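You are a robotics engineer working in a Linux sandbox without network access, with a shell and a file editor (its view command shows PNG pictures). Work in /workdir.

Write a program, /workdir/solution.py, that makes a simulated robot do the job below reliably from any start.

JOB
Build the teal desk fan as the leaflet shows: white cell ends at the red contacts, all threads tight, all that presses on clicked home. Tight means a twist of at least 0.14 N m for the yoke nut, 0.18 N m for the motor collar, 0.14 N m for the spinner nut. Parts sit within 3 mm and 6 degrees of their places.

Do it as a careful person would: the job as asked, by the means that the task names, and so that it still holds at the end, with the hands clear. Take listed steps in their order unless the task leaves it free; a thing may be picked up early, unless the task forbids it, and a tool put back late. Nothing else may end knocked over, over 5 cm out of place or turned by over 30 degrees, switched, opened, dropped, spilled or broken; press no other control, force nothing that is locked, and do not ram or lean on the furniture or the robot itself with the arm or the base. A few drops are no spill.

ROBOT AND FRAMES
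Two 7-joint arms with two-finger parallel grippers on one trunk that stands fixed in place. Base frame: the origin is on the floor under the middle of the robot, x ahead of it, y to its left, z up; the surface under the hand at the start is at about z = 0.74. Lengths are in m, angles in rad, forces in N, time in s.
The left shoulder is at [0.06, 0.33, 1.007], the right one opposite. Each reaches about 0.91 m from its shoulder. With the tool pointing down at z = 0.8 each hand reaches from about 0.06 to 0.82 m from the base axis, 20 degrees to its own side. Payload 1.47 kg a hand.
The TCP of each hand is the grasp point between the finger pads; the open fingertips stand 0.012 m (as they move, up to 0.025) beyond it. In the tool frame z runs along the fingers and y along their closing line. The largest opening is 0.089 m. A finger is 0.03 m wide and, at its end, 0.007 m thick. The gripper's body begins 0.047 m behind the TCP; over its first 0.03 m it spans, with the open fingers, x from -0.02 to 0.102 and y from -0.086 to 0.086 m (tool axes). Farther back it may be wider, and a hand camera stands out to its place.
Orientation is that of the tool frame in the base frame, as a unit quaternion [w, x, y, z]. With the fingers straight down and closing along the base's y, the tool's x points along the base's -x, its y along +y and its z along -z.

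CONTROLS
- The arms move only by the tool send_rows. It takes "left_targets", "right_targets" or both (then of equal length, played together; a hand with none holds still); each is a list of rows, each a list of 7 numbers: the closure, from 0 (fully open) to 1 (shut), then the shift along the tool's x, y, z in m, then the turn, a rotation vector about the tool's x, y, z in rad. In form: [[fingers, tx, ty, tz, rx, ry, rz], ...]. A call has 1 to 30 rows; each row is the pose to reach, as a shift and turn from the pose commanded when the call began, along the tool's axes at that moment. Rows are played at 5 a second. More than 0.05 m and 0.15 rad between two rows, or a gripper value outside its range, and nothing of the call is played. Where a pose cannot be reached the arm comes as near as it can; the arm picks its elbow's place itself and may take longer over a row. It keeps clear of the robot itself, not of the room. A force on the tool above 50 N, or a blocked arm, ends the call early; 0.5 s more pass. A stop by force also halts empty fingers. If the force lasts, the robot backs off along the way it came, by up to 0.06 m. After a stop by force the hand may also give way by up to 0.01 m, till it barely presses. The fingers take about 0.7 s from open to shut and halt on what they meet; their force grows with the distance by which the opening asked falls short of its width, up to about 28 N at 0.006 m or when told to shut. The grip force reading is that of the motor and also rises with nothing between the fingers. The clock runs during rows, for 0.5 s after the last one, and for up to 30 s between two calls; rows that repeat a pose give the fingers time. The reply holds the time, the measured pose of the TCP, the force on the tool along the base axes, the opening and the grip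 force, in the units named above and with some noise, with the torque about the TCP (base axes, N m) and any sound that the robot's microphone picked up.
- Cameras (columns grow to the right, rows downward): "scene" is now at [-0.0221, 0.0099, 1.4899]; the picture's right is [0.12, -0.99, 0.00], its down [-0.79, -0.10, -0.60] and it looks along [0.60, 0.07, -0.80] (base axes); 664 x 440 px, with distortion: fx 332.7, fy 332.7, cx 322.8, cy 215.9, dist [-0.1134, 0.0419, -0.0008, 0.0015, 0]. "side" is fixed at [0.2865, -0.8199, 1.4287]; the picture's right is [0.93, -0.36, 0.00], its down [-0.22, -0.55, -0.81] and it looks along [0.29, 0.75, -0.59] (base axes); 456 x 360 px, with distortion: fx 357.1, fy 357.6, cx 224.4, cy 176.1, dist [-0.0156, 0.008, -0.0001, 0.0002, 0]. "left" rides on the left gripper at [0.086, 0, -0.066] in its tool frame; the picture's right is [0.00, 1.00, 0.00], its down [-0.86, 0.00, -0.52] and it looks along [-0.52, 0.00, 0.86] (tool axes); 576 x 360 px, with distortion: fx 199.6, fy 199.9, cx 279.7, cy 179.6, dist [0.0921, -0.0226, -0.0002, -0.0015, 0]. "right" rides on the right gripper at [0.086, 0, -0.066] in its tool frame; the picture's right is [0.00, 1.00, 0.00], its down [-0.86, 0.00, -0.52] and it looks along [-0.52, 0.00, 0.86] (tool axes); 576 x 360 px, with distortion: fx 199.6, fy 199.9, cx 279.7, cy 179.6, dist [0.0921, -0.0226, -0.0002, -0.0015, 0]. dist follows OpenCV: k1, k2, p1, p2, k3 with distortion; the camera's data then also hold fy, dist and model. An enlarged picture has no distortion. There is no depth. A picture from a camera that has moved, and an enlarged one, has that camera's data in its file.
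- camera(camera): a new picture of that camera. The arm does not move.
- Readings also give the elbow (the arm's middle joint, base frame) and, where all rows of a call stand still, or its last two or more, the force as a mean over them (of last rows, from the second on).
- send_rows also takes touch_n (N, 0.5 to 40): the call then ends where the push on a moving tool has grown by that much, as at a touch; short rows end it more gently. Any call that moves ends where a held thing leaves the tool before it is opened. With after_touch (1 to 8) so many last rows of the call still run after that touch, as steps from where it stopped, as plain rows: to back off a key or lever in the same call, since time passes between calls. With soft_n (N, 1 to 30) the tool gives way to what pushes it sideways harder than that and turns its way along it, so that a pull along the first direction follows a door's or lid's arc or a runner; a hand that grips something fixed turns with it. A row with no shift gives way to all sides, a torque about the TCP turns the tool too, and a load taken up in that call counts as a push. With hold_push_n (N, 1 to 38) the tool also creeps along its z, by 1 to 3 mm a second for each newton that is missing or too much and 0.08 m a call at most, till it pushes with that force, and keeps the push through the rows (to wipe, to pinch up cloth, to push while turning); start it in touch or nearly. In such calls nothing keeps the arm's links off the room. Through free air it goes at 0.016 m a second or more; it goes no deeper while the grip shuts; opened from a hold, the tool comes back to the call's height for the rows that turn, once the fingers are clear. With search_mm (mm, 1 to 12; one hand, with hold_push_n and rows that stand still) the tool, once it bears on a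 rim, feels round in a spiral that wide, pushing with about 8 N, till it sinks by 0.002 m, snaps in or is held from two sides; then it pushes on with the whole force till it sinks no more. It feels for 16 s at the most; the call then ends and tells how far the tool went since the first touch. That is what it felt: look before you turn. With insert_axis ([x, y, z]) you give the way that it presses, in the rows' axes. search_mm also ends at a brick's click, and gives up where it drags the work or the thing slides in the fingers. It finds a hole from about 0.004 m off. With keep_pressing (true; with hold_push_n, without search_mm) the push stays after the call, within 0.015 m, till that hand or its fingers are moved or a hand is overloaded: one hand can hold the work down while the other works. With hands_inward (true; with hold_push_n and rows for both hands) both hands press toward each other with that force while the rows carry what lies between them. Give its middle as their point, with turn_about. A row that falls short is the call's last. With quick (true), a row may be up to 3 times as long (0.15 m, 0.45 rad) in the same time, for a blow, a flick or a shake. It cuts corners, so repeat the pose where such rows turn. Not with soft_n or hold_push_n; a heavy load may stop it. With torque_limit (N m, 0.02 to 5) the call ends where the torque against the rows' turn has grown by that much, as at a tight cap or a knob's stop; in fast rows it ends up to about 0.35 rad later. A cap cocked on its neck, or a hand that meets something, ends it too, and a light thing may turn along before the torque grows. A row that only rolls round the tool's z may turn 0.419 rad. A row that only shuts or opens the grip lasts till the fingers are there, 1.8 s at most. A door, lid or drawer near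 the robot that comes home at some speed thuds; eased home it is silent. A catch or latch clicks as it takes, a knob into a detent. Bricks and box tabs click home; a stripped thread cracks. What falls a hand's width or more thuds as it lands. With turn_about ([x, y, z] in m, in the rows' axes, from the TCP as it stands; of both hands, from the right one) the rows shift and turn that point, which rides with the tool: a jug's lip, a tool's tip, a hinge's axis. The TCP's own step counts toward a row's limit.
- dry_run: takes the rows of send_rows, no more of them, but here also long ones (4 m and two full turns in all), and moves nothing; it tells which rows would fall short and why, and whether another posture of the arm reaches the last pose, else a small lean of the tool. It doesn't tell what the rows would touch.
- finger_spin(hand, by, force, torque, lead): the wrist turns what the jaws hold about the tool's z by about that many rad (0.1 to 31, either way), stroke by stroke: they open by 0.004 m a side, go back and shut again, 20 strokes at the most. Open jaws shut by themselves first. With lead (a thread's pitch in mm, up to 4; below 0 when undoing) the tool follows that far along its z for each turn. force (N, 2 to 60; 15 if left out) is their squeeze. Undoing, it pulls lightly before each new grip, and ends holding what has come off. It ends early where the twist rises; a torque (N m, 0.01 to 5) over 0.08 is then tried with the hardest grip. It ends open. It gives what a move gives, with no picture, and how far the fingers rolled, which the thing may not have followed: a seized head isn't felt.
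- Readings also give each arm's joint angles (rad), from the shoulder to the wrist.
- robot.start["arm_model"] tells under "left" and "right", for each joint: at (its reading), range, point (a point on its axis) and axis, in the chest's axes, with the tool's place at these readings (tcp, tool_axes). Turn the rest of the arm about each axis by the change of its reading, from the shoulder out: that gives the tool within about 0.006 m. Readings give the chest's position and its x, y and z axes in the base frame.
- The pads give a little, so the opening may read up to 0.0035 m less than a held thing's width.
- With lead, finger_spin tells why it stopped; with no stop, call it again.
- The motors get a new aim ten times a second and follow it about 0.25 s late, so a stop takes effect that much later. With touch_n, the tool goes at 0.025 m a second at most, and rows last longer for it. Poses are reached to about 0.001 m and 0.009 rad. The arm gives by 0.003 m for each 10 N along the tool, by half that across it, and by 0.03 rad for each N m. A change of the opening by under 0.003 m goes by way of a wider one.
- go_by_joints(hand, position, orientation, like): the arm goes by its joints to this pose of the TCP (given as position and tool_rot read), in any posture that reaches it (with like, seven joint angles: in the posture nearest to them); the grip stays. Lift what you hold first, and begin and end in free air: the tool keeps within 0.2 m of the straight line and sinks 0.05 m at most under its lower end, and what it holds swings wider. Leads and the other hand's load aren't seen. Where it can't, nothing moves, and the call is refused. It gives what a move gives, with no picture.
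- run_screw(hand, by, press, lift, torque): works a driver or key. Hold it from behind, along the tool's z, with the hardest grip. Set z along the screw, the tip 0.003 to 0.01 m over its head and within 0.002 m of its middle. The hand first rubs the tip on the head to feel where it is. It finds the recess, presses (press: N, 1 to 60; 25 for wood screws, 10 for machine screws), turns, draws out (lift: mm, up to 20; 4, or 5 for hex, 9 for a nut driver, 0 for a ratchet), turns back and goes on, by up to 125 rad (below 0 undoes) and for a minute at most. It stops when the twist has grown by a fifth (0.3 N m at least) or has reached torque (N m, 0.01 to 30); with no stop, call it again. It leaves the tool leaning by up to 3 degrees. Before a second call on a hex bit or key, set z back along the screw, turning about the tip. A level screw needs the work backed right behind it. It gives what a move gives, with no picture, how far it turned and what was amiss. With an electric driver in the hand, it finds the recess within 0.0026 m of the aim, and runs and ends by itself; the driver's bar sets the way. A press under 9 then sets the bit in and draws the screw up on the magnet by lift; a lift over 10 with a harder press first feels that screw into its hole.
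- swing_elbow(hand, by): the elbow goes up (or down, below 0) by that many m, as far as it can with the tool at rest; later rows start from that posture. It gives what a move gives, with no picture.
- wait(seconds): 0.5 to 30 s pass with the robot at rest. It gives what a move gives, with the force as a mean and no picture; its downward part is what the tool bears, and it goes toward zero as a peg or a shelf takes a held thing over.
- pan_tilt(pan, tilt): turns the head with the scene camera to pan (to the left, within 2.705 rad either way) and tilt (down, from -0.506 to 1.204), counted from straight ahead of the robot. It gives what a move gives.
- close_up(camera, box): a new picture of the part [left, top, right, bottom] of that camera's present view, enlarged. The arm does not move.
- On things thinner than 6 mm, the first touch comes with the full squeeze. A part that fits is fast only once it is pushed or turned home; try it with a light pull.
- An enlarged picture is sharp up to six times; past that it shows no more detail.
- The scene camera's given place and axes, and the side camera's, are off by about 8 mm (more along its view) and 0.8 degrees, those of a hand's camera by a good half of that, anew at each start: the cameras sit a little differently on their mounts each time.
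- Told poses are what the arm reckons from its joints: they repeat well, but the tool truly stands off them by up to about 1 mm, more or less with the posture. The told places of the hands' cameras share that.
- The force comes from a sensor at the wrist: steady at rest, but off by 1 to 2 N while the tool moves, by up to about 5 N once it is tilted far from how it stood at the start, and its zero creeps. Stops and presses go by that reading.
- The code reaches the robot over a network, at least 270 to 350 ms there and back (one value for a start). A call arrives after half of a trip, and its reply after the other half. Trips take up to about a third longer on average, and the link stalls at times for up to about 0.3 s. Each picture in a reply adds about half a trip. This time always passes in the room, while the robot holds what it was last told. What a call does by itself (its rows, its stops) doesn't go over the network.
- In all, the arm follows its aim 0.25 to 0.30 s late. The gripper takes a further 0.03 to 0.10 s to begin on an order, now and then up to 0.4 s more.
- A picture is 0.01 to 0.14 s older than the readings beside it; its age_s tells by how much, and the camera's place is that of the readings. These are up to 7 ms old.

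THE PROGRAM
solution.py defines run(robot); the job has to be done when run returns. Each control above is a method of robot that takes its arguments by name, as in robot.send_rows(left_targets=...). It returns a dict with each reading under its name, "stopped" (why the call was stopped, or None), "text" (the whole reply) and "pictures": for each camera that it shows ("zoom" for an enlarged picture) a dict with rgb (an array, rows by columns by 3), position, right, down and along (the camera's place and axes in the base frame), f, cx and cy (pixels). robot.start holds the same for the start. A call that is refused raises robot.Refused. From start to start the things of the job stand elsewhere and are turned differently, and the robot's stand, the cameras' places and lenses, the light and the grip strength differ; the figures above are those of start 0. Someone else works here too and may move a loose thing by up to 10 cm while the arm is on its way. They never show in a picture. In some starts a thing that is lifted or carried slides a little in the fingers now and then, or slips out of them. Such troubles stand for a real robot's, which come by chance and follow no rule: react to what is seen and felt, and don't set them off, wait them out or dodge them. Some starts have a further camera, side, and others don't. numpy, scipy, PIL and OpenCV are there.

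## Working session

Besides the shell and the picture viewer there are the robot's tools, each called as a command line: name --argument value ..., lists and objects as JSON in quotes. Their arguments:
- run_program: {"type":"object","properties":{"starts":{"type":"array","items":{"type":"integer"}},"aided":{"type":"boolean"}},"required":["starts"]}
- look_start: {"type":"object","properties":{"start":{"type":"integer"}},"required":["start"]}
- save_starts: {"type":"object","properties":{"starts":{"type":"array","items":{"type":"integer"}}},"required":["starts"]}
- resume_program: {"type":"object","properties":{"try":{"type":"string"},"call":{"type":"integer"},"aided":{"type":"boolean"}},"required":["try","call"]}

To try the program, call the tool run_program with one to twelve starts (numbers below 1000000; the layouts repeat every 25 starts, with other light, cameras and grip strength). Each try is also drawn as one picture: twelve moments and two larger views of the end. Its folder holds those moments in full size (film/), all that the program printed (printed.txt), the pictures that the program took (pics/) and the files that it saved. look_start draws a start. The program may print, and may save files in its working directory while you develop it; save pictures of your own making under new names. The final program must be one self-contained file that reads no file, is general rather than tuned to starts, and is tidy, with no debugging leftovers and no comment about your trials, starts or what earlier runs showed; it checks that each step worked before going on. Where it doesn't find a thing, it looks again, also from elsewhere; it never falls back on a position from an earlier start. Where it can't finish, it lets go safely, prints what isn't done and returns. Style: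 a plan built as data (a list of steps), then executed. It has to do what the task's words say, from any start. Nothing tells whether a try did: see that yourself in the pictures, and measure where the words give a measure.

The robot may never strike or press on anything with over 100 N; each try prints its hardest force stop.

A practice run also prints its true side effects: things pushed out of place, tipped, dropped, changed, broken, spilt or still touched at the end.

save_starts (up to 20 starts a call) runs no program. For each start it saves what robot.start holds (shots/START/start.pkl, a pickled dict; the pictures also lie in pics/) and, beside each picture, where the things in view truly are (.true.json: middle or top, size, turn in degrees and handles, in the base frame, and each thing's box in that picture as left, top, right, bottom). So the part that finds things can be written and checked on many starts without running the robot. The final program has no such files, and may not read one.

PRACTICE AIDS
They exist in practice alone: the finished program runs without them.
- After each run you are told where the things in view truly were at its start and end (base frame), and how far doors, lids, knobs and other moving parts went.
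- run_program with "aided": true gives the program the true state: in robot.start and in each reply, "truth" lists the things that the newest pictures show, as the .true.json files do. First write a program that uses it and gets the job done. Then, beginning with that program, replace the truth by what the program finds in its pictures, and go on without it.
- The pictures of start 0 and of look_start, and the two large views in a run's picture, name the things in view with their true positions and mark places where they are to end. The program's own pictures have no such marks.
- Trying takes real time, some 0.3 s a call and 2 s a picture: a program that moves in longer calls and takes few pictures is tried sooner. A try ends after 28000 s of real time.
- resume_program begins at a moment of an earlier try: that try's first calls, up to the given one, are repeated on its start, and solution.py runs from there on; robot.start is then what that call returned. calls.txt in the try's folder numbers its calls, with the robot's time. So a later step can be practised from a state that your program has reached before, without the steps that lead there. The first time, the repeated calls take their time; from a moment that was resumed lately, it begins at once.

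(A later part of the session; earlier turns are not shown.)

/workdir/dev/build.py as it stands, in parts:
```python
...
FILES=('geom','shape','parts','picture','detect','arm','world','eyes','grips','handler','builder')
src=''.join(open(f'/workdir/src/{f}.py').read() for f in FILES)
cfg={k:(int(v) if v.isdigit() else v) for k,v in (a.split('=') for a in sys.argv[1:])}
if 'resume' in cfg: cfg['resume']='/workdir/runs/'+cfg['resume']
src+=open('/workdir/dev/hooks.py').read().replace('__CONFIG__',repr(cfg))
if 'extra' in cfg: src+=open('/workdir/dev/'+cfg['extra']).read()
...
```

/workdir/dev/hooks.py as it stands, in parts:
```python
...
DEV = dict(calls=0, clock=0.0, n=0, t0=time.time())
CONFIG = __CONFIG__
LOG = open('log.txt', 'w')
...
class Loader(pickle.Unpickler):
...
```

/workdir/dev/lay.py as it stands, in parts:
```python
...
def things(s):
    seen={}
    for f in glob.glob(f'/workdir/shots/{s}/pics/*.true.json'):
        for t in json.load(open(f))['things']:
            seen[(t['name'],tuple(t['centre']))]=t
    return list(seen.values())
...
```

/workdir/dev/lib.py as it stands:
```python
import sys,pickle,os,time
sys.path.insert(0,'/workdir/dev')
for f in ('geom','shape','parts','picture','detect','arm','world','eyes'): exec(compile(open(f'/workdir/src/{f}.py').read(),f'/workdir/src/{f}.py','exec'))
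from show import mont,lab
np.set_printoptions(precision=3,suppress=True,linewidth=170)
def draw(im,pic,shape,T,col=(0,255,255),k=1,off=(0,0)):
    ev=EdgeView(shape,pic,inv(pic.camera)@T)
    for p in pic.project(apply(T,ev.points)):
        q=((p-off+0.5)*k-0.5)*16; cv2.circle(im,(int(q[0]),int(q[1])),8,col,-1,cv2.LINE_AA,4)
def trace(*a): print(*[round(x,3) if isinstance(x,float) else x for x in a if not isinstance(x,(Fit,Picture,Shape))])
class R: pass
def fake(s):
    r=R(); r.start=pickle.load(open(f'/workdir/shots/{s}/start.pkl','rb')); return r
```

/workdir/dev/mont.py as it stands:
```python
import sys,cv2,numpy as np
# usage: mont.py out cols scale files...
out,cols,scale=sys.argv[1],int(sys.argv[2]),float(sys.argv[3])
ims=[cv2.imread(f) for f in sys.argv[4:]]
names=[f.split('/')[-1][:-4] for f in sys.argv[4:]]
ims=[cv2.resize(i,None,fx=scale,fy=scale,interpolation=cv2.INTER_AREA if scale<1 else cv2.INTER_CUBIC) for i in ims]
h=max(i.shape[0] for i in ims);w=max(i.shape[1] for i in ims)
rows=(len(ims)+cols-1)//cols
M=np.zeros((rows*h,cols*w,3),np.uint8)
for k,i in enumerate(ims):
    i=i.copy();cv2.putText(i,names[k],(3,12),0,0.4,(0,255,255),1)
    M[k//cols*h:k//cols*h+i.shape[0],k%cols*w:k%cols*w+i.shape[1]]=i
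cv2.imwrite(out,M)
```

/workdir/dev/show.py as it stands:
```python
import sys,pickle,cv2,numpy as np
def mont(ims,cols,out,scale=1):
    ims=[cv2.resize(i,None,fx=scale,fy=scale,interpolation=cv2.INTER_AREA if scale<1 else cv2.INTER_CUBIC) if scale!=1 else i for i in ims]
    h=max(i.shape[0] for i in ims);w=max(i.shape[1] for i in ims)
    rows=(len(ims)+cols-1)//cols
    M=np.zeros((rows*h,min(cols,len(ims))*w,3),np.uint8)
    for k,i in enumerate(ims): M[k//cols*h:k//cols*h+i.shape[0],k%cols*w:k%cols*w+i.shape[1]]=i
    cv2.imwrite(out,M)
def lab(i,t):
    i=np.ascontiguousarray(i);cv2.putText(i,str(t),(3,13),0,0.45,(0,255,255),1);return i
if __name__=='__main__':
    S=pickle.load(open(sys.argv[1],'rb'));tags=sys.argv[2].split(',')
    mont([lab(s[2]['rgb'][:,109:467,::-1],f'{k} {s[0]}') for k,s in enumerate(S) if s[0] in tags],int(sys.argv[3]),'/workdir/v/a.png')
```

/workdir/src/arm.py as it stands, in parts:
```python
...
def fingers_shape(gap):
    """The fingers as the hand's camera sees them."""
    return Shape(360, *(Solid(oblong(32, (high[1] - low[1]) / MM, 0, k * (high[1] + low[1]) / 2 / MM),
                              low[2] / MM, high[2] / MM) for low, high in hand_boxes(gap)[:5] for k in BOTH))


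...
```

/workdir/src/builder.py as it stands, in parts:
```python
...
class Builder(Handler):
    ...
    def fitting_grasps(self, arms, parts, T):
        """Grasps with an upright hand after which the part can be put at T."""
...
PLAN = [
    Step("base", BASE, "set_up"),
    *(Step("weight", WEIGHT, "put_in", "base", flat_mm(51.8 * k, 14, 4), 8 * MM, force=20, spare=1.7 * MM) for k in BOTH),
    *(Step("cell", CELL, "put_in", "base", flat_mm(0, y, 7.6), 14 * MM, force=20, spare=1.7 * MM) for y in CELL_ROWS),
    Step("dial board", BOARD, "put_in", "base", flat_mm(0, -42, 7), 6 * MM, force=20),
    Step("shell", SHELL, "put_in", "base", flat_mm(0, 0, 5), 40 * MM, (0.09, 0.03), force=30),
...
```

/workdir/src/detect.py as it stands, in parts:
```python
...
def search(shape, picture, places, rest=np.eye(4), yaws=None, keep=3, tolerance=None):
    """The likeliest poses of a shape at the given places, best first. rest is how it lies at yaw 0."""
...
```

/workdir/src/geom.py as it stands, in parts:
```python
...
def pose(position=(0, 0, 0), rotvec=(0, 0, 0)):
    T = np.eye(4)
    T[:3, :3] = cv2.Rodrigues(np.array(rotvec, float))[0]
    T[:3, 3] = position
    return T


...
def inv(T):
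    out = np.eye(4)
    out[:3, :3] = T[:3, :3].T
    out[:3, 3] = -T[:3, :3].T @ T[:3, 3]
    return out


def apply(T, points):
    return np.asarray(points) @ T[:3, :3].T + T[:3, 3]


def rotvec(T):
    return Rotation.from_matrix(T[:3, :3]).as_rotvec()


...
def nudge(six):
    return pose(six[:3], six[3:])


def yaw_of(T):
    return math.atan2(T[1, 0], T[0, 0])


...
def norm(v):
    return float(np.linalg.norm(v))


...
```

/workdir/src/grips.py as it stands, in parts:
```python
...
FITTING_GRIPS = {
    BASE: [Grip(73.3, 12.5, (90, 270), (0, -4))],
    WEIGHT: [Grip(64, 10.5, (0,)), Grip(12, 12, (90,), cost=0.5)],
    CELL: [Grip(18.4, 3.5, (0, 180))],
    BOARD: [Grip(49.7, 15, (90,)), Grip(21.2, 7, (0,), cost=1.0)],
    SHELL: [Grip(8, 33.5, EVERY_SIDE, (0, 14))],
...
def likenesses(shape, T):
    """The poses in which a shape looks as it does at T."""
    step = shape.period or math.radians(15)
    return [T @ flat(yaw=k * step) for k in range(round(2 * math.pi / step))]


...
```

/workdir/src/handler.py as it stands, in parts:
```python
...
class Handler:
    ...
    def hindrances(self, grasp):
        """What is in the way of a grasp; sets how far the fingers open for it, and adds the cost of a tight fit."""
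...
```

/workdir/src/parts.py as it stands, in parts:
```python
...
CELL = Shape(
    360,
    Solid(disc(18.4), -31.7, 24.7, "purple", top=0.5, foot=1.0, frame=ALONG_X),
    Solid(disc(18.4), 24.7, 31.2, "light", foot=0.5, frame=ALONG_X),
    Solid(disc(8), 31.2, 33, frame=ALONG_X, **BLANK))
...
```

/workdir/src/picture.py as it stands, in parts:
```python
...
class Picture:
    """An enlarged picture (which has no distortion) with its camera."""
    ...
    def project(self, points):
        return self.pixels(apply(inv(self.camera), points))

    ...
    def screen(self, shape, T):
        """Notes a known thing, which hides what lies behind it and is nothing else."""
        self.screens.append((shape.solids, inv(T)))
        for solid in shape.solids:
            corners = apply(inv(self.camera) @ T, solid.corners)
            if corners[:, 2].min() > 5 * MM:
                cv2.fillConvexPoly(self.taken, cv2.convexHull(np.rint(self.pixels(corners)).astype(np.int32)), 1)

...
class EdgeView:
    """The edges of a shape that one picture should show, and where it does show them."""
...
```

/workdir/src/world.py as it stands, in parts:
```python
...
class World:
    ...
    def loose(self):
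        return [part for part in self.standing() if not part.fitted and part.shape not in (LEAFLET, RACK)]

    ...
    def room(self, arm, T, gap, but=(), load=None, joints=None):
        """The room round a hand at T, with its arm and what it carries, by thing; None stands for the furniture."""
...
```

View /workdir/v/a.png

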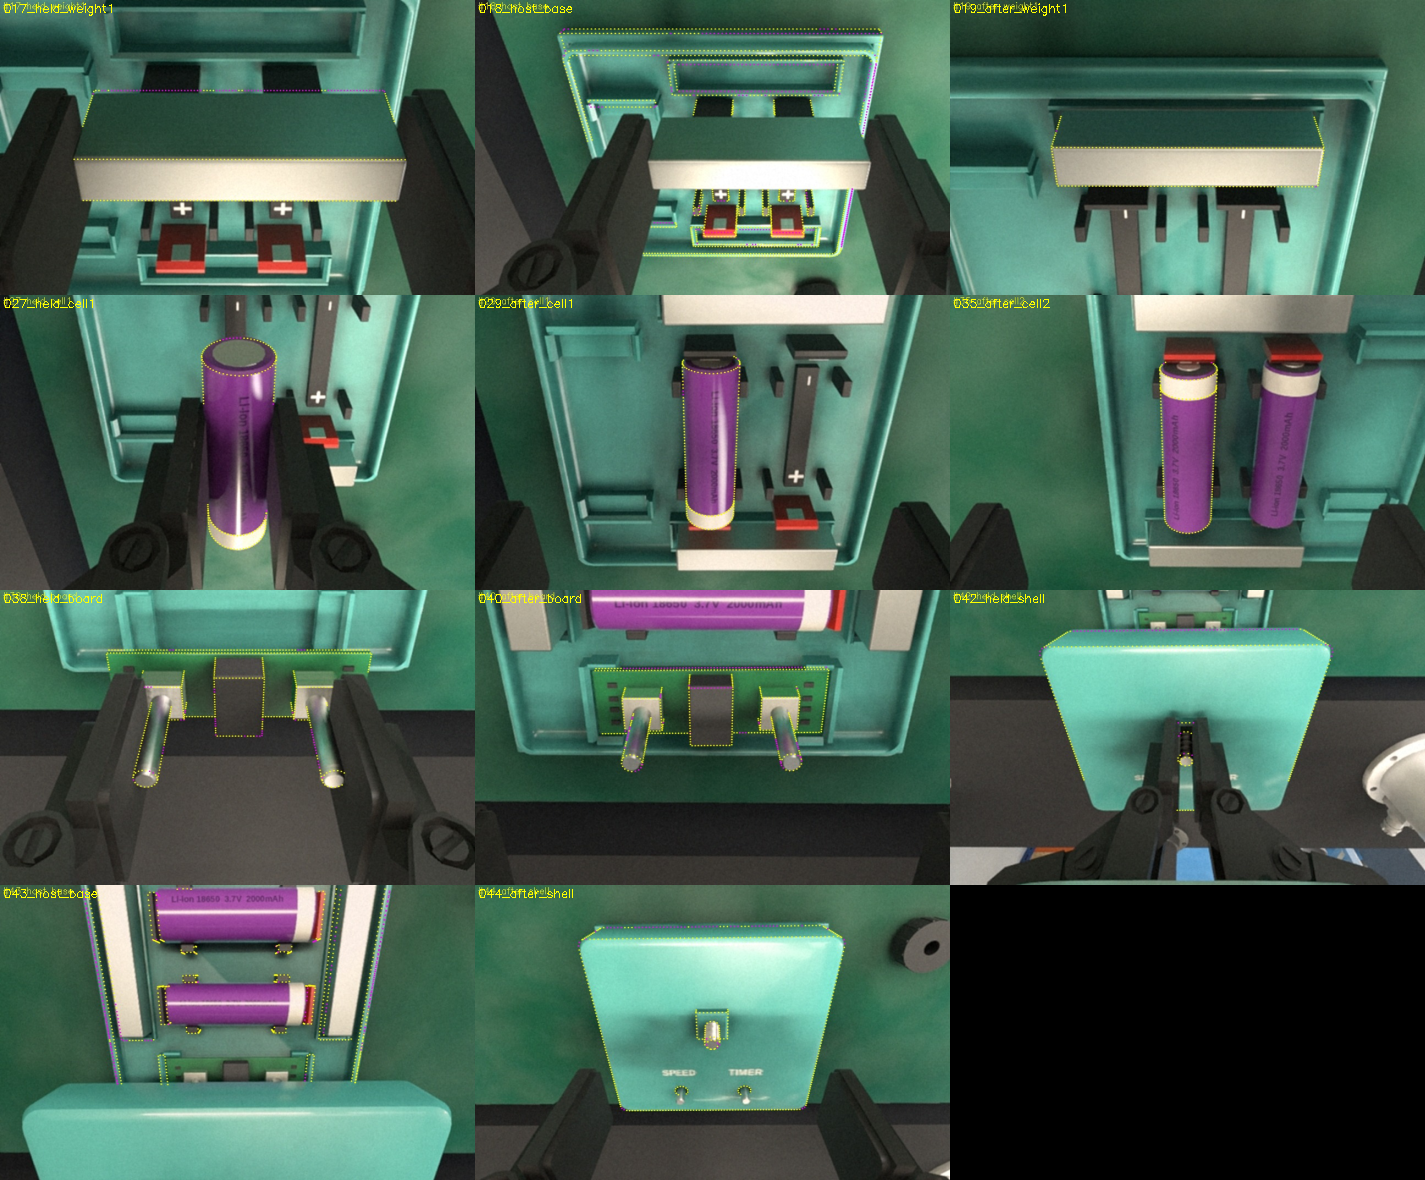

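```bash
cd /workdir/dev; cat > servo.py <<'E'
from lib import *
import re,ast
txt=open(f'../runs/{sys.argv[1]}/replies.txt').read()
cmd={}
lo,hi=int(sys.argv[2]),int(sys.argv[3])
for m in re.finditer(r'^\[(\d+)\] (\w+) (\{.*?\}) (\[.*\])\n((?:[^\[].*\n)*)',txt,re.M):
    n,name,kw,rows,body=m.groups(); n=int(n)
    if name not in('send_rows','go_by_joints'): continue
    kw=ast.literal_eval(kw); rows=ast.literal_eval(rows)
    side=kw.get('hand') or last
    last=side
    p=ast.literal_eval(re.search(side+r'_position: (.*)',body)[1]); w,*xyz=ast.literal_eval(re.search(side+r'_tool_rot: (.*)',body)[1])
    q=np.array(ast.literal_eval(re.search(side+r'_joint angles: (.*)',body)[1]))
    F=ast.literal_eval(re.search(side+r'_wrist_force: (.*)',body)[1])
    M=pose(p,Rotation.from_quat([*xyz,w]).as_rotvec())
    if name=='go_by_joints':
        w,*xyz=kw['orientation']; cmd[side]=pose(kw['position'],Rotation.from_quat([*xyz,w]).as_rotvec()); d=np.zeros(6)
    else:
        d=np.array(rows[0][1][1:]); cmd[side]=cmd[side]@nudge(d)
    C=cmd[side]
    if lo<=n<=hi: print(n,name[:2],side[0],'d',(d*1000).round(0),'e',((M-C)[:3,3]*1000).round(1),(C[:3,:3]@rotvec(inv(C)@M)*1000).round(0),'q',q,'STOP' if 'stopped' in body else '')
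E
python servo.py 008_start4 41 125
```

```text
42 go r d [0. 0. 0. 0. 0. 0.] e [0.2 0.4 0.3] [-1. -2.  3.] q [ 0.321  0.557  0.035  1.731 -0.024  0.852 -0.112] 
44 se r d [ 1.  0. 27.  3. -2. -4.] e [-0.2 -0.3 -0.1] [-1.  3. -3.] q [ 0.319  0.607  0.035  1.733 -0.024  0.806 -0.112] 
45 se r d [ 1. -0.  0. -3.  5. -5.] e [-0.2  0.1  0.1] [-0. -1.  3.] q [ 0.321  0.606  0.035  1.738 -0.03   0.796 -0.115] 
46 se r d [-0.  0. 18.  1. -4.  6.] e [-0.4 -0.4 -0.7] [ 1. -5. -1.] q [ 0.321  0.639  0.031  1.744 -0.03   0.757 -0.108] 
47 se r d [0. 0. 0. 0. 0. 0.] e [-0.1  0.1  0.1] [-1.  3. -1.] q [ 0.323  0.642  0.033  1.733 -0.03   0.77  -0.108] 
48 se r d [ -0.  -0. -25.   0.   0.   0.] e [ 0.2 -0.4 -0.2] [-1.  3. -1.] q [ 0.319  0.597  0.035  1.73  -0.026  0.819 -0.11 ] 
49 go r d [0. 0. 0. 0. 0. 0.] e [ 0.6  0.  -0.2] [-0.  0.  3.] q [ 0.956  0.091  0.012  2.435 -0.003  0.62  -0.6  ] 
52 se r d [  2.  -1.  26.   1. -35.   3.] e [ 0.5  0.  -0.3] [ 5. -2.  4.] q [ 0.963  0.173  0.014  2.419 -0.04   0.581 -0.559] 
53 se r d [ 0.  0.  0.  1. -5.  1.] e [ 1.1  0.4 -0.1] [ 2. -3. -4.] q [ 0.965  0.178  0.012  2.409 -0.047  0.593 -0.545] 
54 se r d [-0. -1.  0.  1.  3. -8.] e [ 0.6 -0.1  0.2] [-1. -3. -2.] q [ 0.965  0.175  0.014  2.416 -0.047  0.59  -0.55 ] 
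55 se r d [ 1.  0. 14.  1.  3.  2.] e [0.2 0.6 7. ] [-2. -4. -1.] q [ 0.963  0.195  0.016  2.414 -0.047  0.567 -0.55 ] STOP
56 se r d [ 0. -0.  3.  0.  0.  0.] e [0.3 0.2 7.2] [-2. -4. -1.] q [ 0.962  0.202  0.016  2.416 -0.047  0.559 -0.55 ] 
57 se r d [ 0. -0.  3.  0.  0.  0.] e [0.6 0.4 8.7] [-2. -4. -1.] q [ 0.962  0.208  0.016  2.417 -0.049  0.552 -0.55 ] 
58 se r d [ 0. -0.  3.  0.  0.  0.] e [ 0.8  0.7 11.5] [-2. -4. -1.] q [ 0.962  0.209  0.016  2.416 -0.049  0.552 -0.55 ] 
59 se r d [-0.  0. -2.  0.  0.  0.] e [1.  0.8 9.6] [-0. -6. -1.] q [ 0.96   0.208  0.017  2.416 -0.047  0.55  -0.552] 
60 se r d [  0.   0. -34.   0.   0.   0.] e [ 1.  -0.2  7.7] [-2. -4. -1.] q [ 0.955  0.126  0.024  2.402 -0.044  0.648 -0.555] 
61 se r d [0. 0. 0. 0. 0. 0.] e [ 0.9 -0.2  7.5] [-2. -4. -1.] q [ 0.955  0.127  0.024  2.402 -0.044  0.648 -0.555] 
63 go r d [0. 0. 0. 0. 0. 0.] e [-0.1  0.9  1.4] [ 1. -2.  1.] q [ 0.138  0.401  0.01   1.974 -0.003  0.764 -1.225] 
65 se r d [ 0.  1. 28.  2. -1. 20.] e [-0.4  0.8  0.7] [ 2. -0. -0.] q [ 0.14   0.461  0.009  1.981 -0.003  0.702 -1.206] 
66 se r d [ 1.  0. 17. -2. -1. -2.] e [-0.6  0.1  0.1] [ 2.  2. -2.] q [ 0.138  0.499  0.01   1.981 -0.005  0.663 -1.206] 
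67 se r d [0. 0. 0. 0. 0. 0.] e [-0.5  0.2  0.6] [ 5. -1. -2.] q [ 0.138  0.497  0.01   1.983 -0.005  0.661 -1.206] 
68 se r d [  0.  -0. -25.   0.   0.   0.] e [-0.3  0.  -0.4] [ 2.  2. -2.] q [ 0.134  0.449  0.012  1.977 -0.005  0.719 -1.206] 
69 go r d [0. 0. 0. 0. 0. 0.] e [ 0.2  0.3 -0.1] [ 1. -2. -0.] q [ 0.133  0.382  0.016  1.958 -0.007  0.803 -1.204] 
70 go r d [0. 0. 0. 0. 0. 0.] e [1.1 0.3 0. ] [ 0. -0. -3.] q [ 0.803 -0.152 -0.017  2.719 -0.003  0.572 -0.778] 
73 se r d [  2.  -2.  26.   1. -28.   1.] e [-0.1 -0.2 -0.2] [ 1. -3. -2.] q [ 0.801 -0.056  0.002  2.721 -0.037  0.494 -0.733] 
74 se r d [ 1.  2. -0.  1. -3.  1.] e [0.6 0.4 0.6] [ 4. -4. -1.] q [ 0.799 -0.051  0.     2.712 -0.037  0.497 -0.737] 
75 se r d [-1. -1.  1.  1. -3.  1.] e [ 0.2 -0.1  0.6] [-1.  3.  1.] q [ 0.799 -0.045  0.     2.705 -0.035  0.511 -0.737] 
76 se r d [ 1.  0. 14. -7.  5.  2.] e [-0.   0.   3.1] [1. 3. 2.] q [ 0.796 -0.01   0.003  2.717 -0.038  0.454 -0.733] STOP
77 se r d [ 0. -0.  3.  0.  0.  0.] e [0.  0.2 5.9] [1. 3. 2.] q [ 0.796 -0.009  0.003  2.716 -0.037  0.452 -0.735] 
78 se r d [ 0. -0.  3.  0.  0.  0.] e [0.5 0.7 8.9] [3. 3. 2.] q [ 0.796 -0.005  0.003  2.714 -0.037  0.452 -0.735] 
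79 se r d [ 0. -0.  3.  0.  0.  0.] e [ 0.8  1.3 11.2] [3. 0. 2.] q [ 0.796 -0.002  0.003  2.714 -0.038  0.447 -0.733] 
80 se r d [-0.  0. -5.  0.  0.  0.] e [0.9 1.3 6.3] [5. 2. 2.] q [ 0.796 -0.003  0.005  2.714 -0.038  0.445 -0.735] 
81 se r d [  0.   0. -34.   0.   0.   0.] e [ 0.2 -0.2  3.1] [ 1. -2.  2.] q [ 0.792 -0.113  0.012  2.707 -0.037  0.564 -0.735] 
82 se r d [0. 0. 0. 0. 0. 0.] e [ 0.1 -0.3  2.8] [-2. -2.  2.] q [ 0.792 -0.112  0.012  2.705 -0.038  0.565 -0.731] 
84 go r d [0. 0. 0. 0. 0. 0.] e [ 0.1  0.3 -0.4] [ 3.  0. -3.] q [ 0.506 -0.007  0.079  2.559 -0.101  0.51   2.257] 
86 se r d [  2.  -4.  28. -76.   4.  -8.] e [0.9 0.2 0.1] [-0.  2. -2.] q [ 0.489  0.113  0.072  2.492 -0.04   0.522  2.169] 
87 se r d [-0.  1.  1.  0. -1.  1.] e [ 0.6 -0.3  0.7] [-2. -0. -1.] q [ 0.49   0.11   0.072  2.496 -0.04   0.52   2.169] 
88 se r d [-0. -0. 23. -2. -1.  1.] e [-0.6 -0.3  0. ] [-3. -0. -0.] q [ 0.572  0.182 -0.009  2.499 -0.026  0.447  2.161] 
89 se r d [0. 0. 0. 0. 0. 0.] e [-0.7 -0.3  0.1] [-3. -0. -0.] q [ 0.571  0.18  -0.007  2.501 -0.026  0.445  2.161] 
90 se r d [  0.  -0. -25.   0.   0.   0.] e [-0.1  0.4  0.1] [-2. -1. -0.] q [ 0.571  0.108 -0.005  2.492 -0.017  0.524  2.154] 
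91 go r d [0. 0. 0. 0. 0. 0.] e [0.6 0.3 0.7] [1. 1. 0.] q [ 0.567  0.012 -0.003  2.47  -0.014  0.644  2.149] 
92 go r d [0. 0. 0. 0. 0. 0.] e [-0.3  0.3  0.4] [ 3. -1. -2.] q [ 0.78  -0.087  0.152  2.621  0.026  0.604 -0.66 ] 
95 se r d [-0. -1. 28.  2.  8. -6.] e [0.2 0.4 0.2] [ 1. -0.  0.] q [ 0.773 -0.007  0.154  2.641  0.017  0.499 -0.665] 
96 se r d [ 0.  0. -0. -2.  2.  2.] e [-0.2  0.1  0.3] [-1.  2.  2.] q [ 0.775 -0.007  0.154  2.641  0.017  0.499 -0.665] 
97 se r d [ 0.  0.  0. -2.  2.  2.] e [ 0.5 -0.4  0.2] [-3.  3.  5.] q [ 0.773 -0.005  0.152  2.639  0.017  0.499 -0.667] 
98 se r d [ 0. -1. 20. -2.  2.  2.] e [ 0.7 -0.4  9.4] [-4.  4. -1.] q [ 0.771  0.03   0.154  2.644  0.005  0.459 -0.648] STOP
99 se r d [-0.  0.  3.  0.  0.  0.] e [ 0.7 -0.3 12.3] [-4.  4. -1.] q [ 0.771  0.031  0.154  2.642  0.005  0.459 -0.648] 
100 se r d [-0.  0.  3.  0.  0.  0.] e [ 0.8 -0.4 12.3] [-4.  4. -1.] q [ 0.771  0.042  0.154  2.642  0.002  0.449 -0.646] 
101 se r d [-0.  0.  3.  0.  0.  0.] e [ 0.8 -0.1 12.8] [-4.  4. -1.] q [ 0.771  0.051  0.154  2.642 -0.002  0.44  -0.644] 
102 se r d [ 0. -0. -1.  0.  0.  0.] e [ 0.9  0.  12. ] [-4.  4. -1.] q [ 0.771  0.051  0.154  2.642 -0.002  0.44  -0.642] 
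103 se r d [ -0.   0. -41.   0.   0.   0.] e [ 1.   0.  10.6] [ 2.  1. -1.] q [ 0.768 -0.08   0.161  2.634  0.037  0.571 -0.67 ] 
104 se r d [0. 0. 0. 0. 0. 0.] e [ 0.7 -0.3 10.1] [ 0. -0. -1.] q [ 0.768 -0.08   0.161  2.635  0.037  0.571 -0.67 ] 
106 go r d [0. 0. 0. 0. 0. 0.] e [0.4 0.2 0.4] [-0. -2.  2.] q [ 0.531  0.569 -0.031  1.684 -0.417  1.203  2.368] 
108 se r d [  13.    8.   39.   33. -490.  -75.] e [0.2 0.2 0.1] [-1. -3.  4.] q [ 0.208  0.374  0.094  2.087 -0.065  0.665  1.913] 
109 se r d [ 0. -0. 22. -2.  0.  3.] e [-0.4 -0.5  0.4] [-1. -2. -2.] q [ 0.213  0.422  0.086  2.093 -0.068  0.614  1.923] 
110 se r d [0. 0. 0. 0. 0. 0.] e [-0.5 -0.5  0.5] [-1. -2. -2.] q [ 0.213  0.421  0.086  2.094 -0.068  0.614  1.923] 
111 se r d [ -0.  -0. -25.   0.   0.   0.] e [-0.4  0.3  0.3] [-1. -2. -2.] q [ 0.211  0.368  0.089  2.086 -0.058  0.674  1.916] 
112 go r d [0. 0. 0. 0. 0. 0.] e [0.1 0.2 0.6] [-1. -0.  1.] q [ 0.56   0.407  0.009  1.918 -0.007  0.819  0.019] 
113 go r d [0. 0. 0. 0. 0. 0.] e [0.3 0.4 0.4] [-1. -0. -1.] q [ 0.557  0.483  0.01   1.936 -0.01   0.723  0.023] 
114 se r d [-0.  0. 23.  1.  1. -1.] e [0.4 0.6 4.1] [-3.  2. -2.] q [ 0.557  0.524  0.01   1.939 -0.012  0.681  0.024] STOP
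115 se r d [  0.   0. -40.   0.   0.   0.] e [-0.3 -0.6  2.9] [-3.  2. -2.] q [ 0.552  0.443  0.014  1.934 -0.012  0.766  0.023] 
116 se r d [0. 0. 0. 0. 0. 0.] e [-0.5  0.3  3.4] [-3.  2. -2.] q [ 0.553  0.443  0.016  1.932 -0.012  0.768  0.024] 
117 go r d [0. 0. 0. 0. 0. 0.] e [0.3 0.2 0.5] [-2.  1.  3.] q [ 0.552  0.428  0.017  1.923 -0.012  0.792  0.016] 
119 se r d [ 0. -1. 26. -6. 18. 11.] e [0.1 0.1 0.3] [1. 3. 2.] q [ 0.555  0.466  0.016  1.957 -0.017  0.703  0.031] 
120 se r d [ 1.  0.  0. -7. -1.  0.] e [-0.2 -0.1  0. ] [-2. -3.  4.] q [ 0.565  0.468  0.009  1.957 -0.031  0.7    0.045] 
121 se r d [ 0. -0. 23.  6. -3.  2.] e [-0.2 -0.   0. ] [ 1.  1. -4.] q [ 0.553  0.517  0.016  1.955 -0.017  0.656  0.04 ] 
122 se r d [0. 0. 0. 0. 0. 0.] e [-0.3 -0.1  0.1] [ 1.  1. -4.] q [ 0.555  0.515  0.016  1.955 -0.017  0.656  0.04 ] 
123 se r d [  0.   0. -25.   0.   0.   0.] e [-0.5 -0.4 -0.8] [ 1.  1. -2.] q [ 0.552  0.466  0.017  1.951 -0.017  0.712  0.04 ] 
124 go r d [0. 0. 0. 0. 0. 0.] e [-0.2  0.1 -0. ] [-2.  2.  4.] q [ 0.848 -0.023  0.01   2.546 -0.005  0.614  2.438] 
```

```bash
cd /workdir/dev; cat lay.py | head -20; cat > t.py <<'E'
from lay import *
import numpy as np
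for s in range(25):
    th=things(s)
    b=[t for t in th if t['name']=='desk fan base'][0]
    print(s,np.round(b['centre'][:2],2),round(b['yaw']),end=' | ')
E
python t.py; for s in 0 1 3; do grep -v "seen\|steer" ../runs/008_start$s/log.txt | cut -c1-170| tail -12; done
```

```text
import json,glob,pickle,cv2,numpy as np
def things(s):
    seen={}
    for f in glob.glob(f'/workdir/shots/{s}/pics/*.true.json'):
        for t in json.load(open(f))['things']:
            seen[(t['name'],tuple(t['centre']))]=t
    return list(seen.values())
def proj(c,P):
    d=P-c['position']; X=d@c['right'];Y=d@c['down'];Z=d@c['along']
    x=X/Z;y=Y/Z
    if 'dist' in c:
        k1,k2,p1,p2,k3=c['dist'];r=x*x+y*y;g=1+k1*r+k2*r*r
        x,y=x*g+2*p1*x*y+p2*(r+2*x*x),y*g+p1*(r+2*y*y)+2*p2*x*y
    return c['f']*x+c['cx'],c.get('fy',c['f'])*y+c['cy']
if __name__=='__main__':
  T=[]
  for s in range(25):
    d=pickle.load(open(f'/workdir/shots/{s}/start.pkl','rb'))
    c=d['pictures']['scene']
    k=270
0 [ 0.59 -0.02] -94 | 1 [ 0.57 -0.01] -94 | 2 [0.48 0.12] 177 | 3 [ 0.6  -0.03] -88 | 4 [ 0.6  -0.01] -92 | 5 [ 0.62 -0.06] -2 | 6 [0.59 0.07] -160 | 7 [ 0.6  -0.01] -90 | 8 [ 0.73 -0.23] 100 | 9 [ 0.62 -0.02] -124 | 10 [ 0.6  -0.01] -90 | 11 [0.59 0.1 ] -90 | 12 [ 0.6  -0.06] -90 | 13 [0.6  0.09] -90 | 14 [0.58 0.11] -89 | 15 [0.61 0.19] -93 | 16 [ 0.6  -0.03] -91 | 17 [0.6  0.09] -90 | 18 [ 0.49 -0.05] -10 | 19 [ 0.6  -0.01] -87 | 20 [0.62 0.  ] -92 | 21 [0.61 0.17] -73 | 22 [0.41 0.02] -170 | 23 [0.56 0.08] -91 | 24 [0.6 0. ] -90 | right joints allow a turn about the tool's z of: [4.363, -3.142]
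chest position: [0.0001, 0.0, 1.007]
chest axes: [[1.0, 0.0, 0.0], [0.0, 1.0, 0.0], [0.0, 0.0, 1.0]]
head pan, tilt: [0.0, 0.902]
stopped in row 6 (right hand): the force on the tool changed by as much as was asked; the commanded pose now lies on the row's line, as far along as the tool got 
[101 170s] press [-0.25 -0.48  4.29] [-1.  -2.3  3.9]  
[102 172s] press [-0.15 -0.08  2.69] [-1.7 -3.3  5.3]  
[103 173s] press [0.25 0.12 0.09] [-2.3 -3.6  6.3]  
[104 174s] eased [0.35 0.22 0.09] [-1.9 -3.2  5.4] 
[107 177s] after cell1 0.76 [-0.42 -3.7   7.69  1.28  0.82  7.85] #28
[107 177s] CHECKPOINT 4 call 107 real 206 
[107 177s] === STEP 4 cell 
right joints allow a turn about the tool's z of: [3.665, -2.269]
chest position: [-0.0001, 0.0002, 1.0068]
chest axes: [[1.0, 0.0, 0.0], [0.0, 1.0, 0.0], [0.0, 0.0, 1.0]]
head pan, tilt: [0.0, 0.902]
stopped in row 6 (right hand): the force on the tool changed by as much as was asked; the commanded pose now lies on the row's line, as far along as the tool got 
[104 188s] press [ 0.31 -0.78  4.12] [-2.3 -2.9  4.6]  
[105 189s] press [ 0.21 -0.28  1.82] [-2.7 -3.4  5.8]  
[106 191s] press [ 0.71 -0.28 -0.08] [-3.1 -3.3  7.9]  
[107 192s] eased [ 0.91 -0.18 -0.08] [-2.1 -2.5  4.4] 
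[110 195s] after cell1 0.83 [-0.9  -3.17  7.52  1.93  0.6   4.12] #31
[110 195s] CHECKPOINT 4 call 110 real 218 
[110 195s] === STEP 4 cell 
stopped in row 5 (right hand): the force on the tool changed by as much as was asked; the commanded pose now lies on the row's line, as far along as the tool got 
[98 172s] press [ 0.45 -0.72  7.62] [-0.3 -3.6  5. ]  
[99 173s] press [-0.25 -0.62  3.92] [-1.4 -4.6  5.6]  
[100 175s] press [ 0.05 -0.42  0.92] [-1.6 -3.2  5.2]  
[101 176s] eased [ 0.05 -0.32  0.92] [-0.9 -2.2  2.7] 
[104 179s] after cell2 0.78 [-0.66 -3.75  8.52  4.46 -2.38  0.96] #30
[104 179s] CHECKPOINT 4 call 104 real 207 
[104 179s] === STEP 4 cell 
[106 183s] spot cell1 0.75 #31
[106 183s] spot cap 0.99 #32
[106 183s] spot clip1 0.93 #33
[106 183s] spot clip2 0.26 #34
```

```bash
cd /workdir/dev; cat > ck.py <<'E'
import sys,os,pickle
sys.path.insert(0,'/workdir/dev')
FILES=('geom','shape','parts','picture','detect','arm','world','eyes','grips','handler','builder')
os.makedirs('/tmp/ck',exist_ok=True); os.chdir('/tmp/ck')
for f in FILES: exec(compile(open(f'/workdir/src/{f}.py').read(),f'/workdir/src/{f}.py','exec'))
exec(open('/workdir/dev/hooks.py').read().replace('__CONFIG__','{}'))
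from show import mont,lab
def trace(*a): print(*[round(x,3) if isinstance(x,float) else x for x in a if not isinstance(x,(Fit,Picture,Shape))])
def load(path):
    DEV['robot']=None
    b=Builder.__new__(Builder)
    b.__dict__.update(Loader(open('/workdir/runs/'+path,'rb')).load()[0]); DEV['builder']=b
    return b
def loadfit(path):
    d=pickle.load(open('/workdir/runs/'+path,'rb'))
    t=d['told']
    p=Picture(dict(rgb=d['rgb'],position=t[:3,3],right=t[:3,0],down=t[:3,1],along=t[:3,2],f=d['f'],cx=d['centre'][0],cy=d['centre'][1]),inv(t)@d['camera'],d['cast'])
    for n,T in d['screens']:
        if n: p.screen(globals()[n],T)
        else: p.screen(fingers_shape(round(min(d['arms'],key=lambda a:norm(a[0][:3,3]-T[:3,3]))[1],3)),T)
    return p,d
def draw(im,pic,shape,T,col=(0,255,255),k=1,off=(0,0)):
    ev=EdgeView(shape,pic,inv(pic.camera)@T)
    for p in pic.project(apply(T,ev.points)):
        q=((p-off+0.5)*k-0.5)*16; cv2.circle(im,(int(q[0]),int(q[1])),10,col,-1,cv2.LINE_AA,4)
E
cat > t.py <<'E'
from ck import *
import collections
for s in (0,1,3):
    b=load(f'008_start{s}/ck_4.pkl')
    part=[p for p in b.world.loose() if p.shape is CELL][0]
    print(s,part.name,part.pose[:3,3],part.doubt,math.degrees(yaw_of(part.pose)),b.world.parts['rack'].pose[:3,3])
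    T=b.world.parts['base'].pose@PLAN[4].place
    gs=list(b.fitting_grasps(b.arms,[part],T)); print('fitting',len(gs))
    for g in gs: print(g.arm.side,[getattr(x,'name',x) for x in b.hindrances(g)],{getattr(k,'name',k):round(v*1000,1) for k,v in b.world.room(g.arm,g.tool,g.gap).items()})
    for arm in b.arms:
        for like in likenesses(CELL,T):
            for turn in (0,180):
                tool=like@FITTING_GRIPS[CELL][0].tool(turn)
                print(' place',arm.side,turn,{getattr(k,'name',k):round(v*1000,1) for k,v in b.world.room(arm,tool,0.0224).items()})
E
python t.py
```

```text
0 cell2 [ 0.64 -0.24  0.74] 0.003643078620357436 -174.28878778824867 [ 0.64 -0.23  0.74]
fitting 1
right ['rack'] {'leaflet': np.float64(101.6), 'cell2': np.float64(0.4), 'rack': np.float64(-6.4), 'motor': np.float64(26.5), None: np.float64(5.6)}
 place left 0 {'base': np.float64(3.6), 'cell1': np.float64(1.5), 'weight1': np.float64(30.1), 'weight2': np.float64(29.3), None: np.float64(13.1)}
 place left 180 {'base': np.float64(3.6), 'shell': np.float64(66.7), 'cell1': np.float64(1.5), 'weight1': np.float64(30.1), 'weight2': np.float64(29.3), None: np.float64(13.1)}
 place right 0 {'base': np.float64(3.6), 'cell1': np.float64(1.5), 'weight1': np.float64(30.1), 'weight2': np.float64(29.3), None: np.float64(13.1)}
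 place right 180 {'base': np.float64(3.6), 'shell': np.float64(66.7), 'cell1': np.float64(1.5), 'weight1': np.float64(30.1), 'weight2': np.float64(29.3), None: np.float64(13.1)}
1 cell2 [ 0.6  -0.23  0.74] 0.0 102.0583899622845 [ 0.53 -0.17  0.74]
fitting 2
right [None] {'leaflet': np.float64(159.7), 'cell2': np.float64(4.0), 'rack': np.float64(15.2), 'clip1': np.float64(31.2), None: np.float64(0.2)}
right [None] {'leaflet': np.float64(159.7), 'yoke': np.float64(81.9), 'cell2': np.float64(4.0), 'rack': np.float64(15.2), 'clip1': np.float64(31.2), None: np.float64(0.2)}
 place left 0 {'base': np.float64(3.6), 'cell1': np.float64(1.5), 'weight1': np.float64(29.6), 'weight2': np.float64(30.8), None: np.float64(13.1)}
 place left 180 {'base': np.float64(3.6), 'cell1': np.float64(1.5), 'weight1': np.float64(29.6), 'weight2': np.float64(30.8), None: np.float64(13.1)}
 place right 0 {'base': np.float64(3.6), 'cell1': np.float64(1.5), 'weight1': np.float64(29.6), 'weight2': np.float64(30.8), None: np.float64(13.1)}
 place right 180 {'base': np.float64(3.6), 'cell1': np.float64(1.5), 'weight1': np.float64(29.6), 'weight2': np.float64(30.8), None: np.float64(13.1)}
3 cell1 [ 0.59 -0.32  0.74] 0.0045568622659593865 -39.00287914171905 [ 0.54 -0.17  0.74]
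fitting 2
right [] {'yoke': np.float64(101.2), 'cell1': np.float64(3.5), 'motor': np.float64(29.2), 'clip1': np.float64(32.2), None: np.float64(6.1)}
right [] {'cell1': np.float64(3.5), 'clip1': np.float64(32.2), None: np.float64(6.1)}
 place left 0 {'base': np.float64(3.6), 'cell2': np.float64(1.0), 'weight1': np.float64(29.1), 'weight2': np.float64(29.4), None: np.float64(13.1)}
 place left 180 {'base': np.float64(3.6), 'shell': np.float64(58.1), 'cell2': np.float64(1.0), 'weight1': np.float64(29.1), 'weight2': np.float64(29.4), None: np.float64(13.1)}
 place right 0 {'base': np.float64(3.6), 'cell2': np.float64(1.0), 'weight1': np.float64(29.1), 'weight2': np.float64(29.4), None: np.float64(13.1)}
 place right 180 {'base': np.float64(3.6), 'shell': np.float64(58.1), 'cell2': np.float64(1.0), 'weight1': np.float64(29.1), 'weight2': np.float64(29.4), None: np.float64(13.1)}
```

```bash
cd /workdir/dev; cat > t.py <<'E'
from lay import *
import numpy as np
for s in range(25):
    th=things(s)
    for t in th:
        if t['name']=='fan cell' and abs(t['centre'][2]-0.749)>0.0006: print(s,{k:v for k,v in t.items() if k not in('box','name')})
E
python t.py; cd ../runs/008_start4;  python ../../dev/mont.py /workdir/v/a.png 2 0.8 fits/030*.jpg fits/031*.jpg ../008_start1/fits/*cell2.jpg ../008_start3/fits/031*.jpg
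```

```text
0 {'centre': [0.632, -0.239, 0.755], 'size': [0.065, 0.018, 0.018], 'yaw': -171.0, 'tilt': 11, 'foot_top_z': [0.744, 0.766]}
2 {'centre': [0.518, -0.086, 0.755], 'size': [0.065, 0.018, 0.018], 'yaw': -92.0, 'tilt': 3, 'foot_top_z': [0.746, 0.765]}
4 {'centre': [0.55, -0.181, 0.755], 'size': [0.065, 0.018, 0.018], 'yaw': -90.0, 'tilt': 3, 'foot_top_z': [0.746, 0.765]}
5 {'centre': [0.541, -0.201, 0.755], 'size': [0.065, 0.018, 0.018], 'yaw': -95.0, 'tilt': 3, 'foot_top_z': [0.746, 0.765]}
6 {'centre': [0.422, -0.007, 0.755], 'size': [0.065, 0.018, 0.018], 'yaw': -70.0, 'tilt': 3, 'foot_top_z': [0.746, 0.765]}
9 {'centre': [0.531, -0.228, 0.755], 'size': [0.065, 0.018, 0.018], 'yaw': -68.0, 'tilt': 15, 'foot_top_z': [0.738, 0.771]}
10 {'centre': [0.556, -0.186, 0.755], 'size': [0.065, 0.018, 0.018], 'yaw': -94.0, 'tilt': 3, 'foot_top_z': [0.746, 0.765]}
13 {'centre': [0.586, -0.068, 0.757], 'size': [0.065, 0.018, 0.018], 'yaw': 82.0, 'tilt': 1, 'foot_top_z': [0.747, 0.767]}
14 {'centre': [0.589, -0.08, 0.755], 'size': [0.065, 0.018, 0.018], 'yaw': -57.0, 'tilt': 3, 'foot_top_z': [0.746, 0.765]}
17 {'centre': [0.583, -0.065, 0.755], 'size': [0.065, 0.018, 0.018], 'yaw': -75.0, 'tilt': 3, 'foot_top_z': [0.746, 0.765]}
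20 {'centre': [0.54, -0.18, 0.754], 'size': [0.065, 0.018, 0.018], 'yaw': -105.0, 'tilt': 14, 'foot_top_z': [0.738, 0.769]}
21 {'centre': [0.549, 0.025, 0.755], 'size': [0.065, 0.018, 0.018], 'yaw': -88.0, 'tilt': 3, 'foot_top_z': [0.746, 0.765]}
21 {'centre': [0.515, 0.023, 0.755], 'size': [0.065, 0.018, 0.018], 'yaw': -88.0, 'tilt': 3, 'foot_top_z': [0.746, 0.765]}
24 {'centre': [0.523, -0.17, 0.755], 'size': [0.065, 0.018, 0.018], 'yaw': 170.0, 'tilt': 11, 'foot_top_z': [0.744, 0.766]}
```

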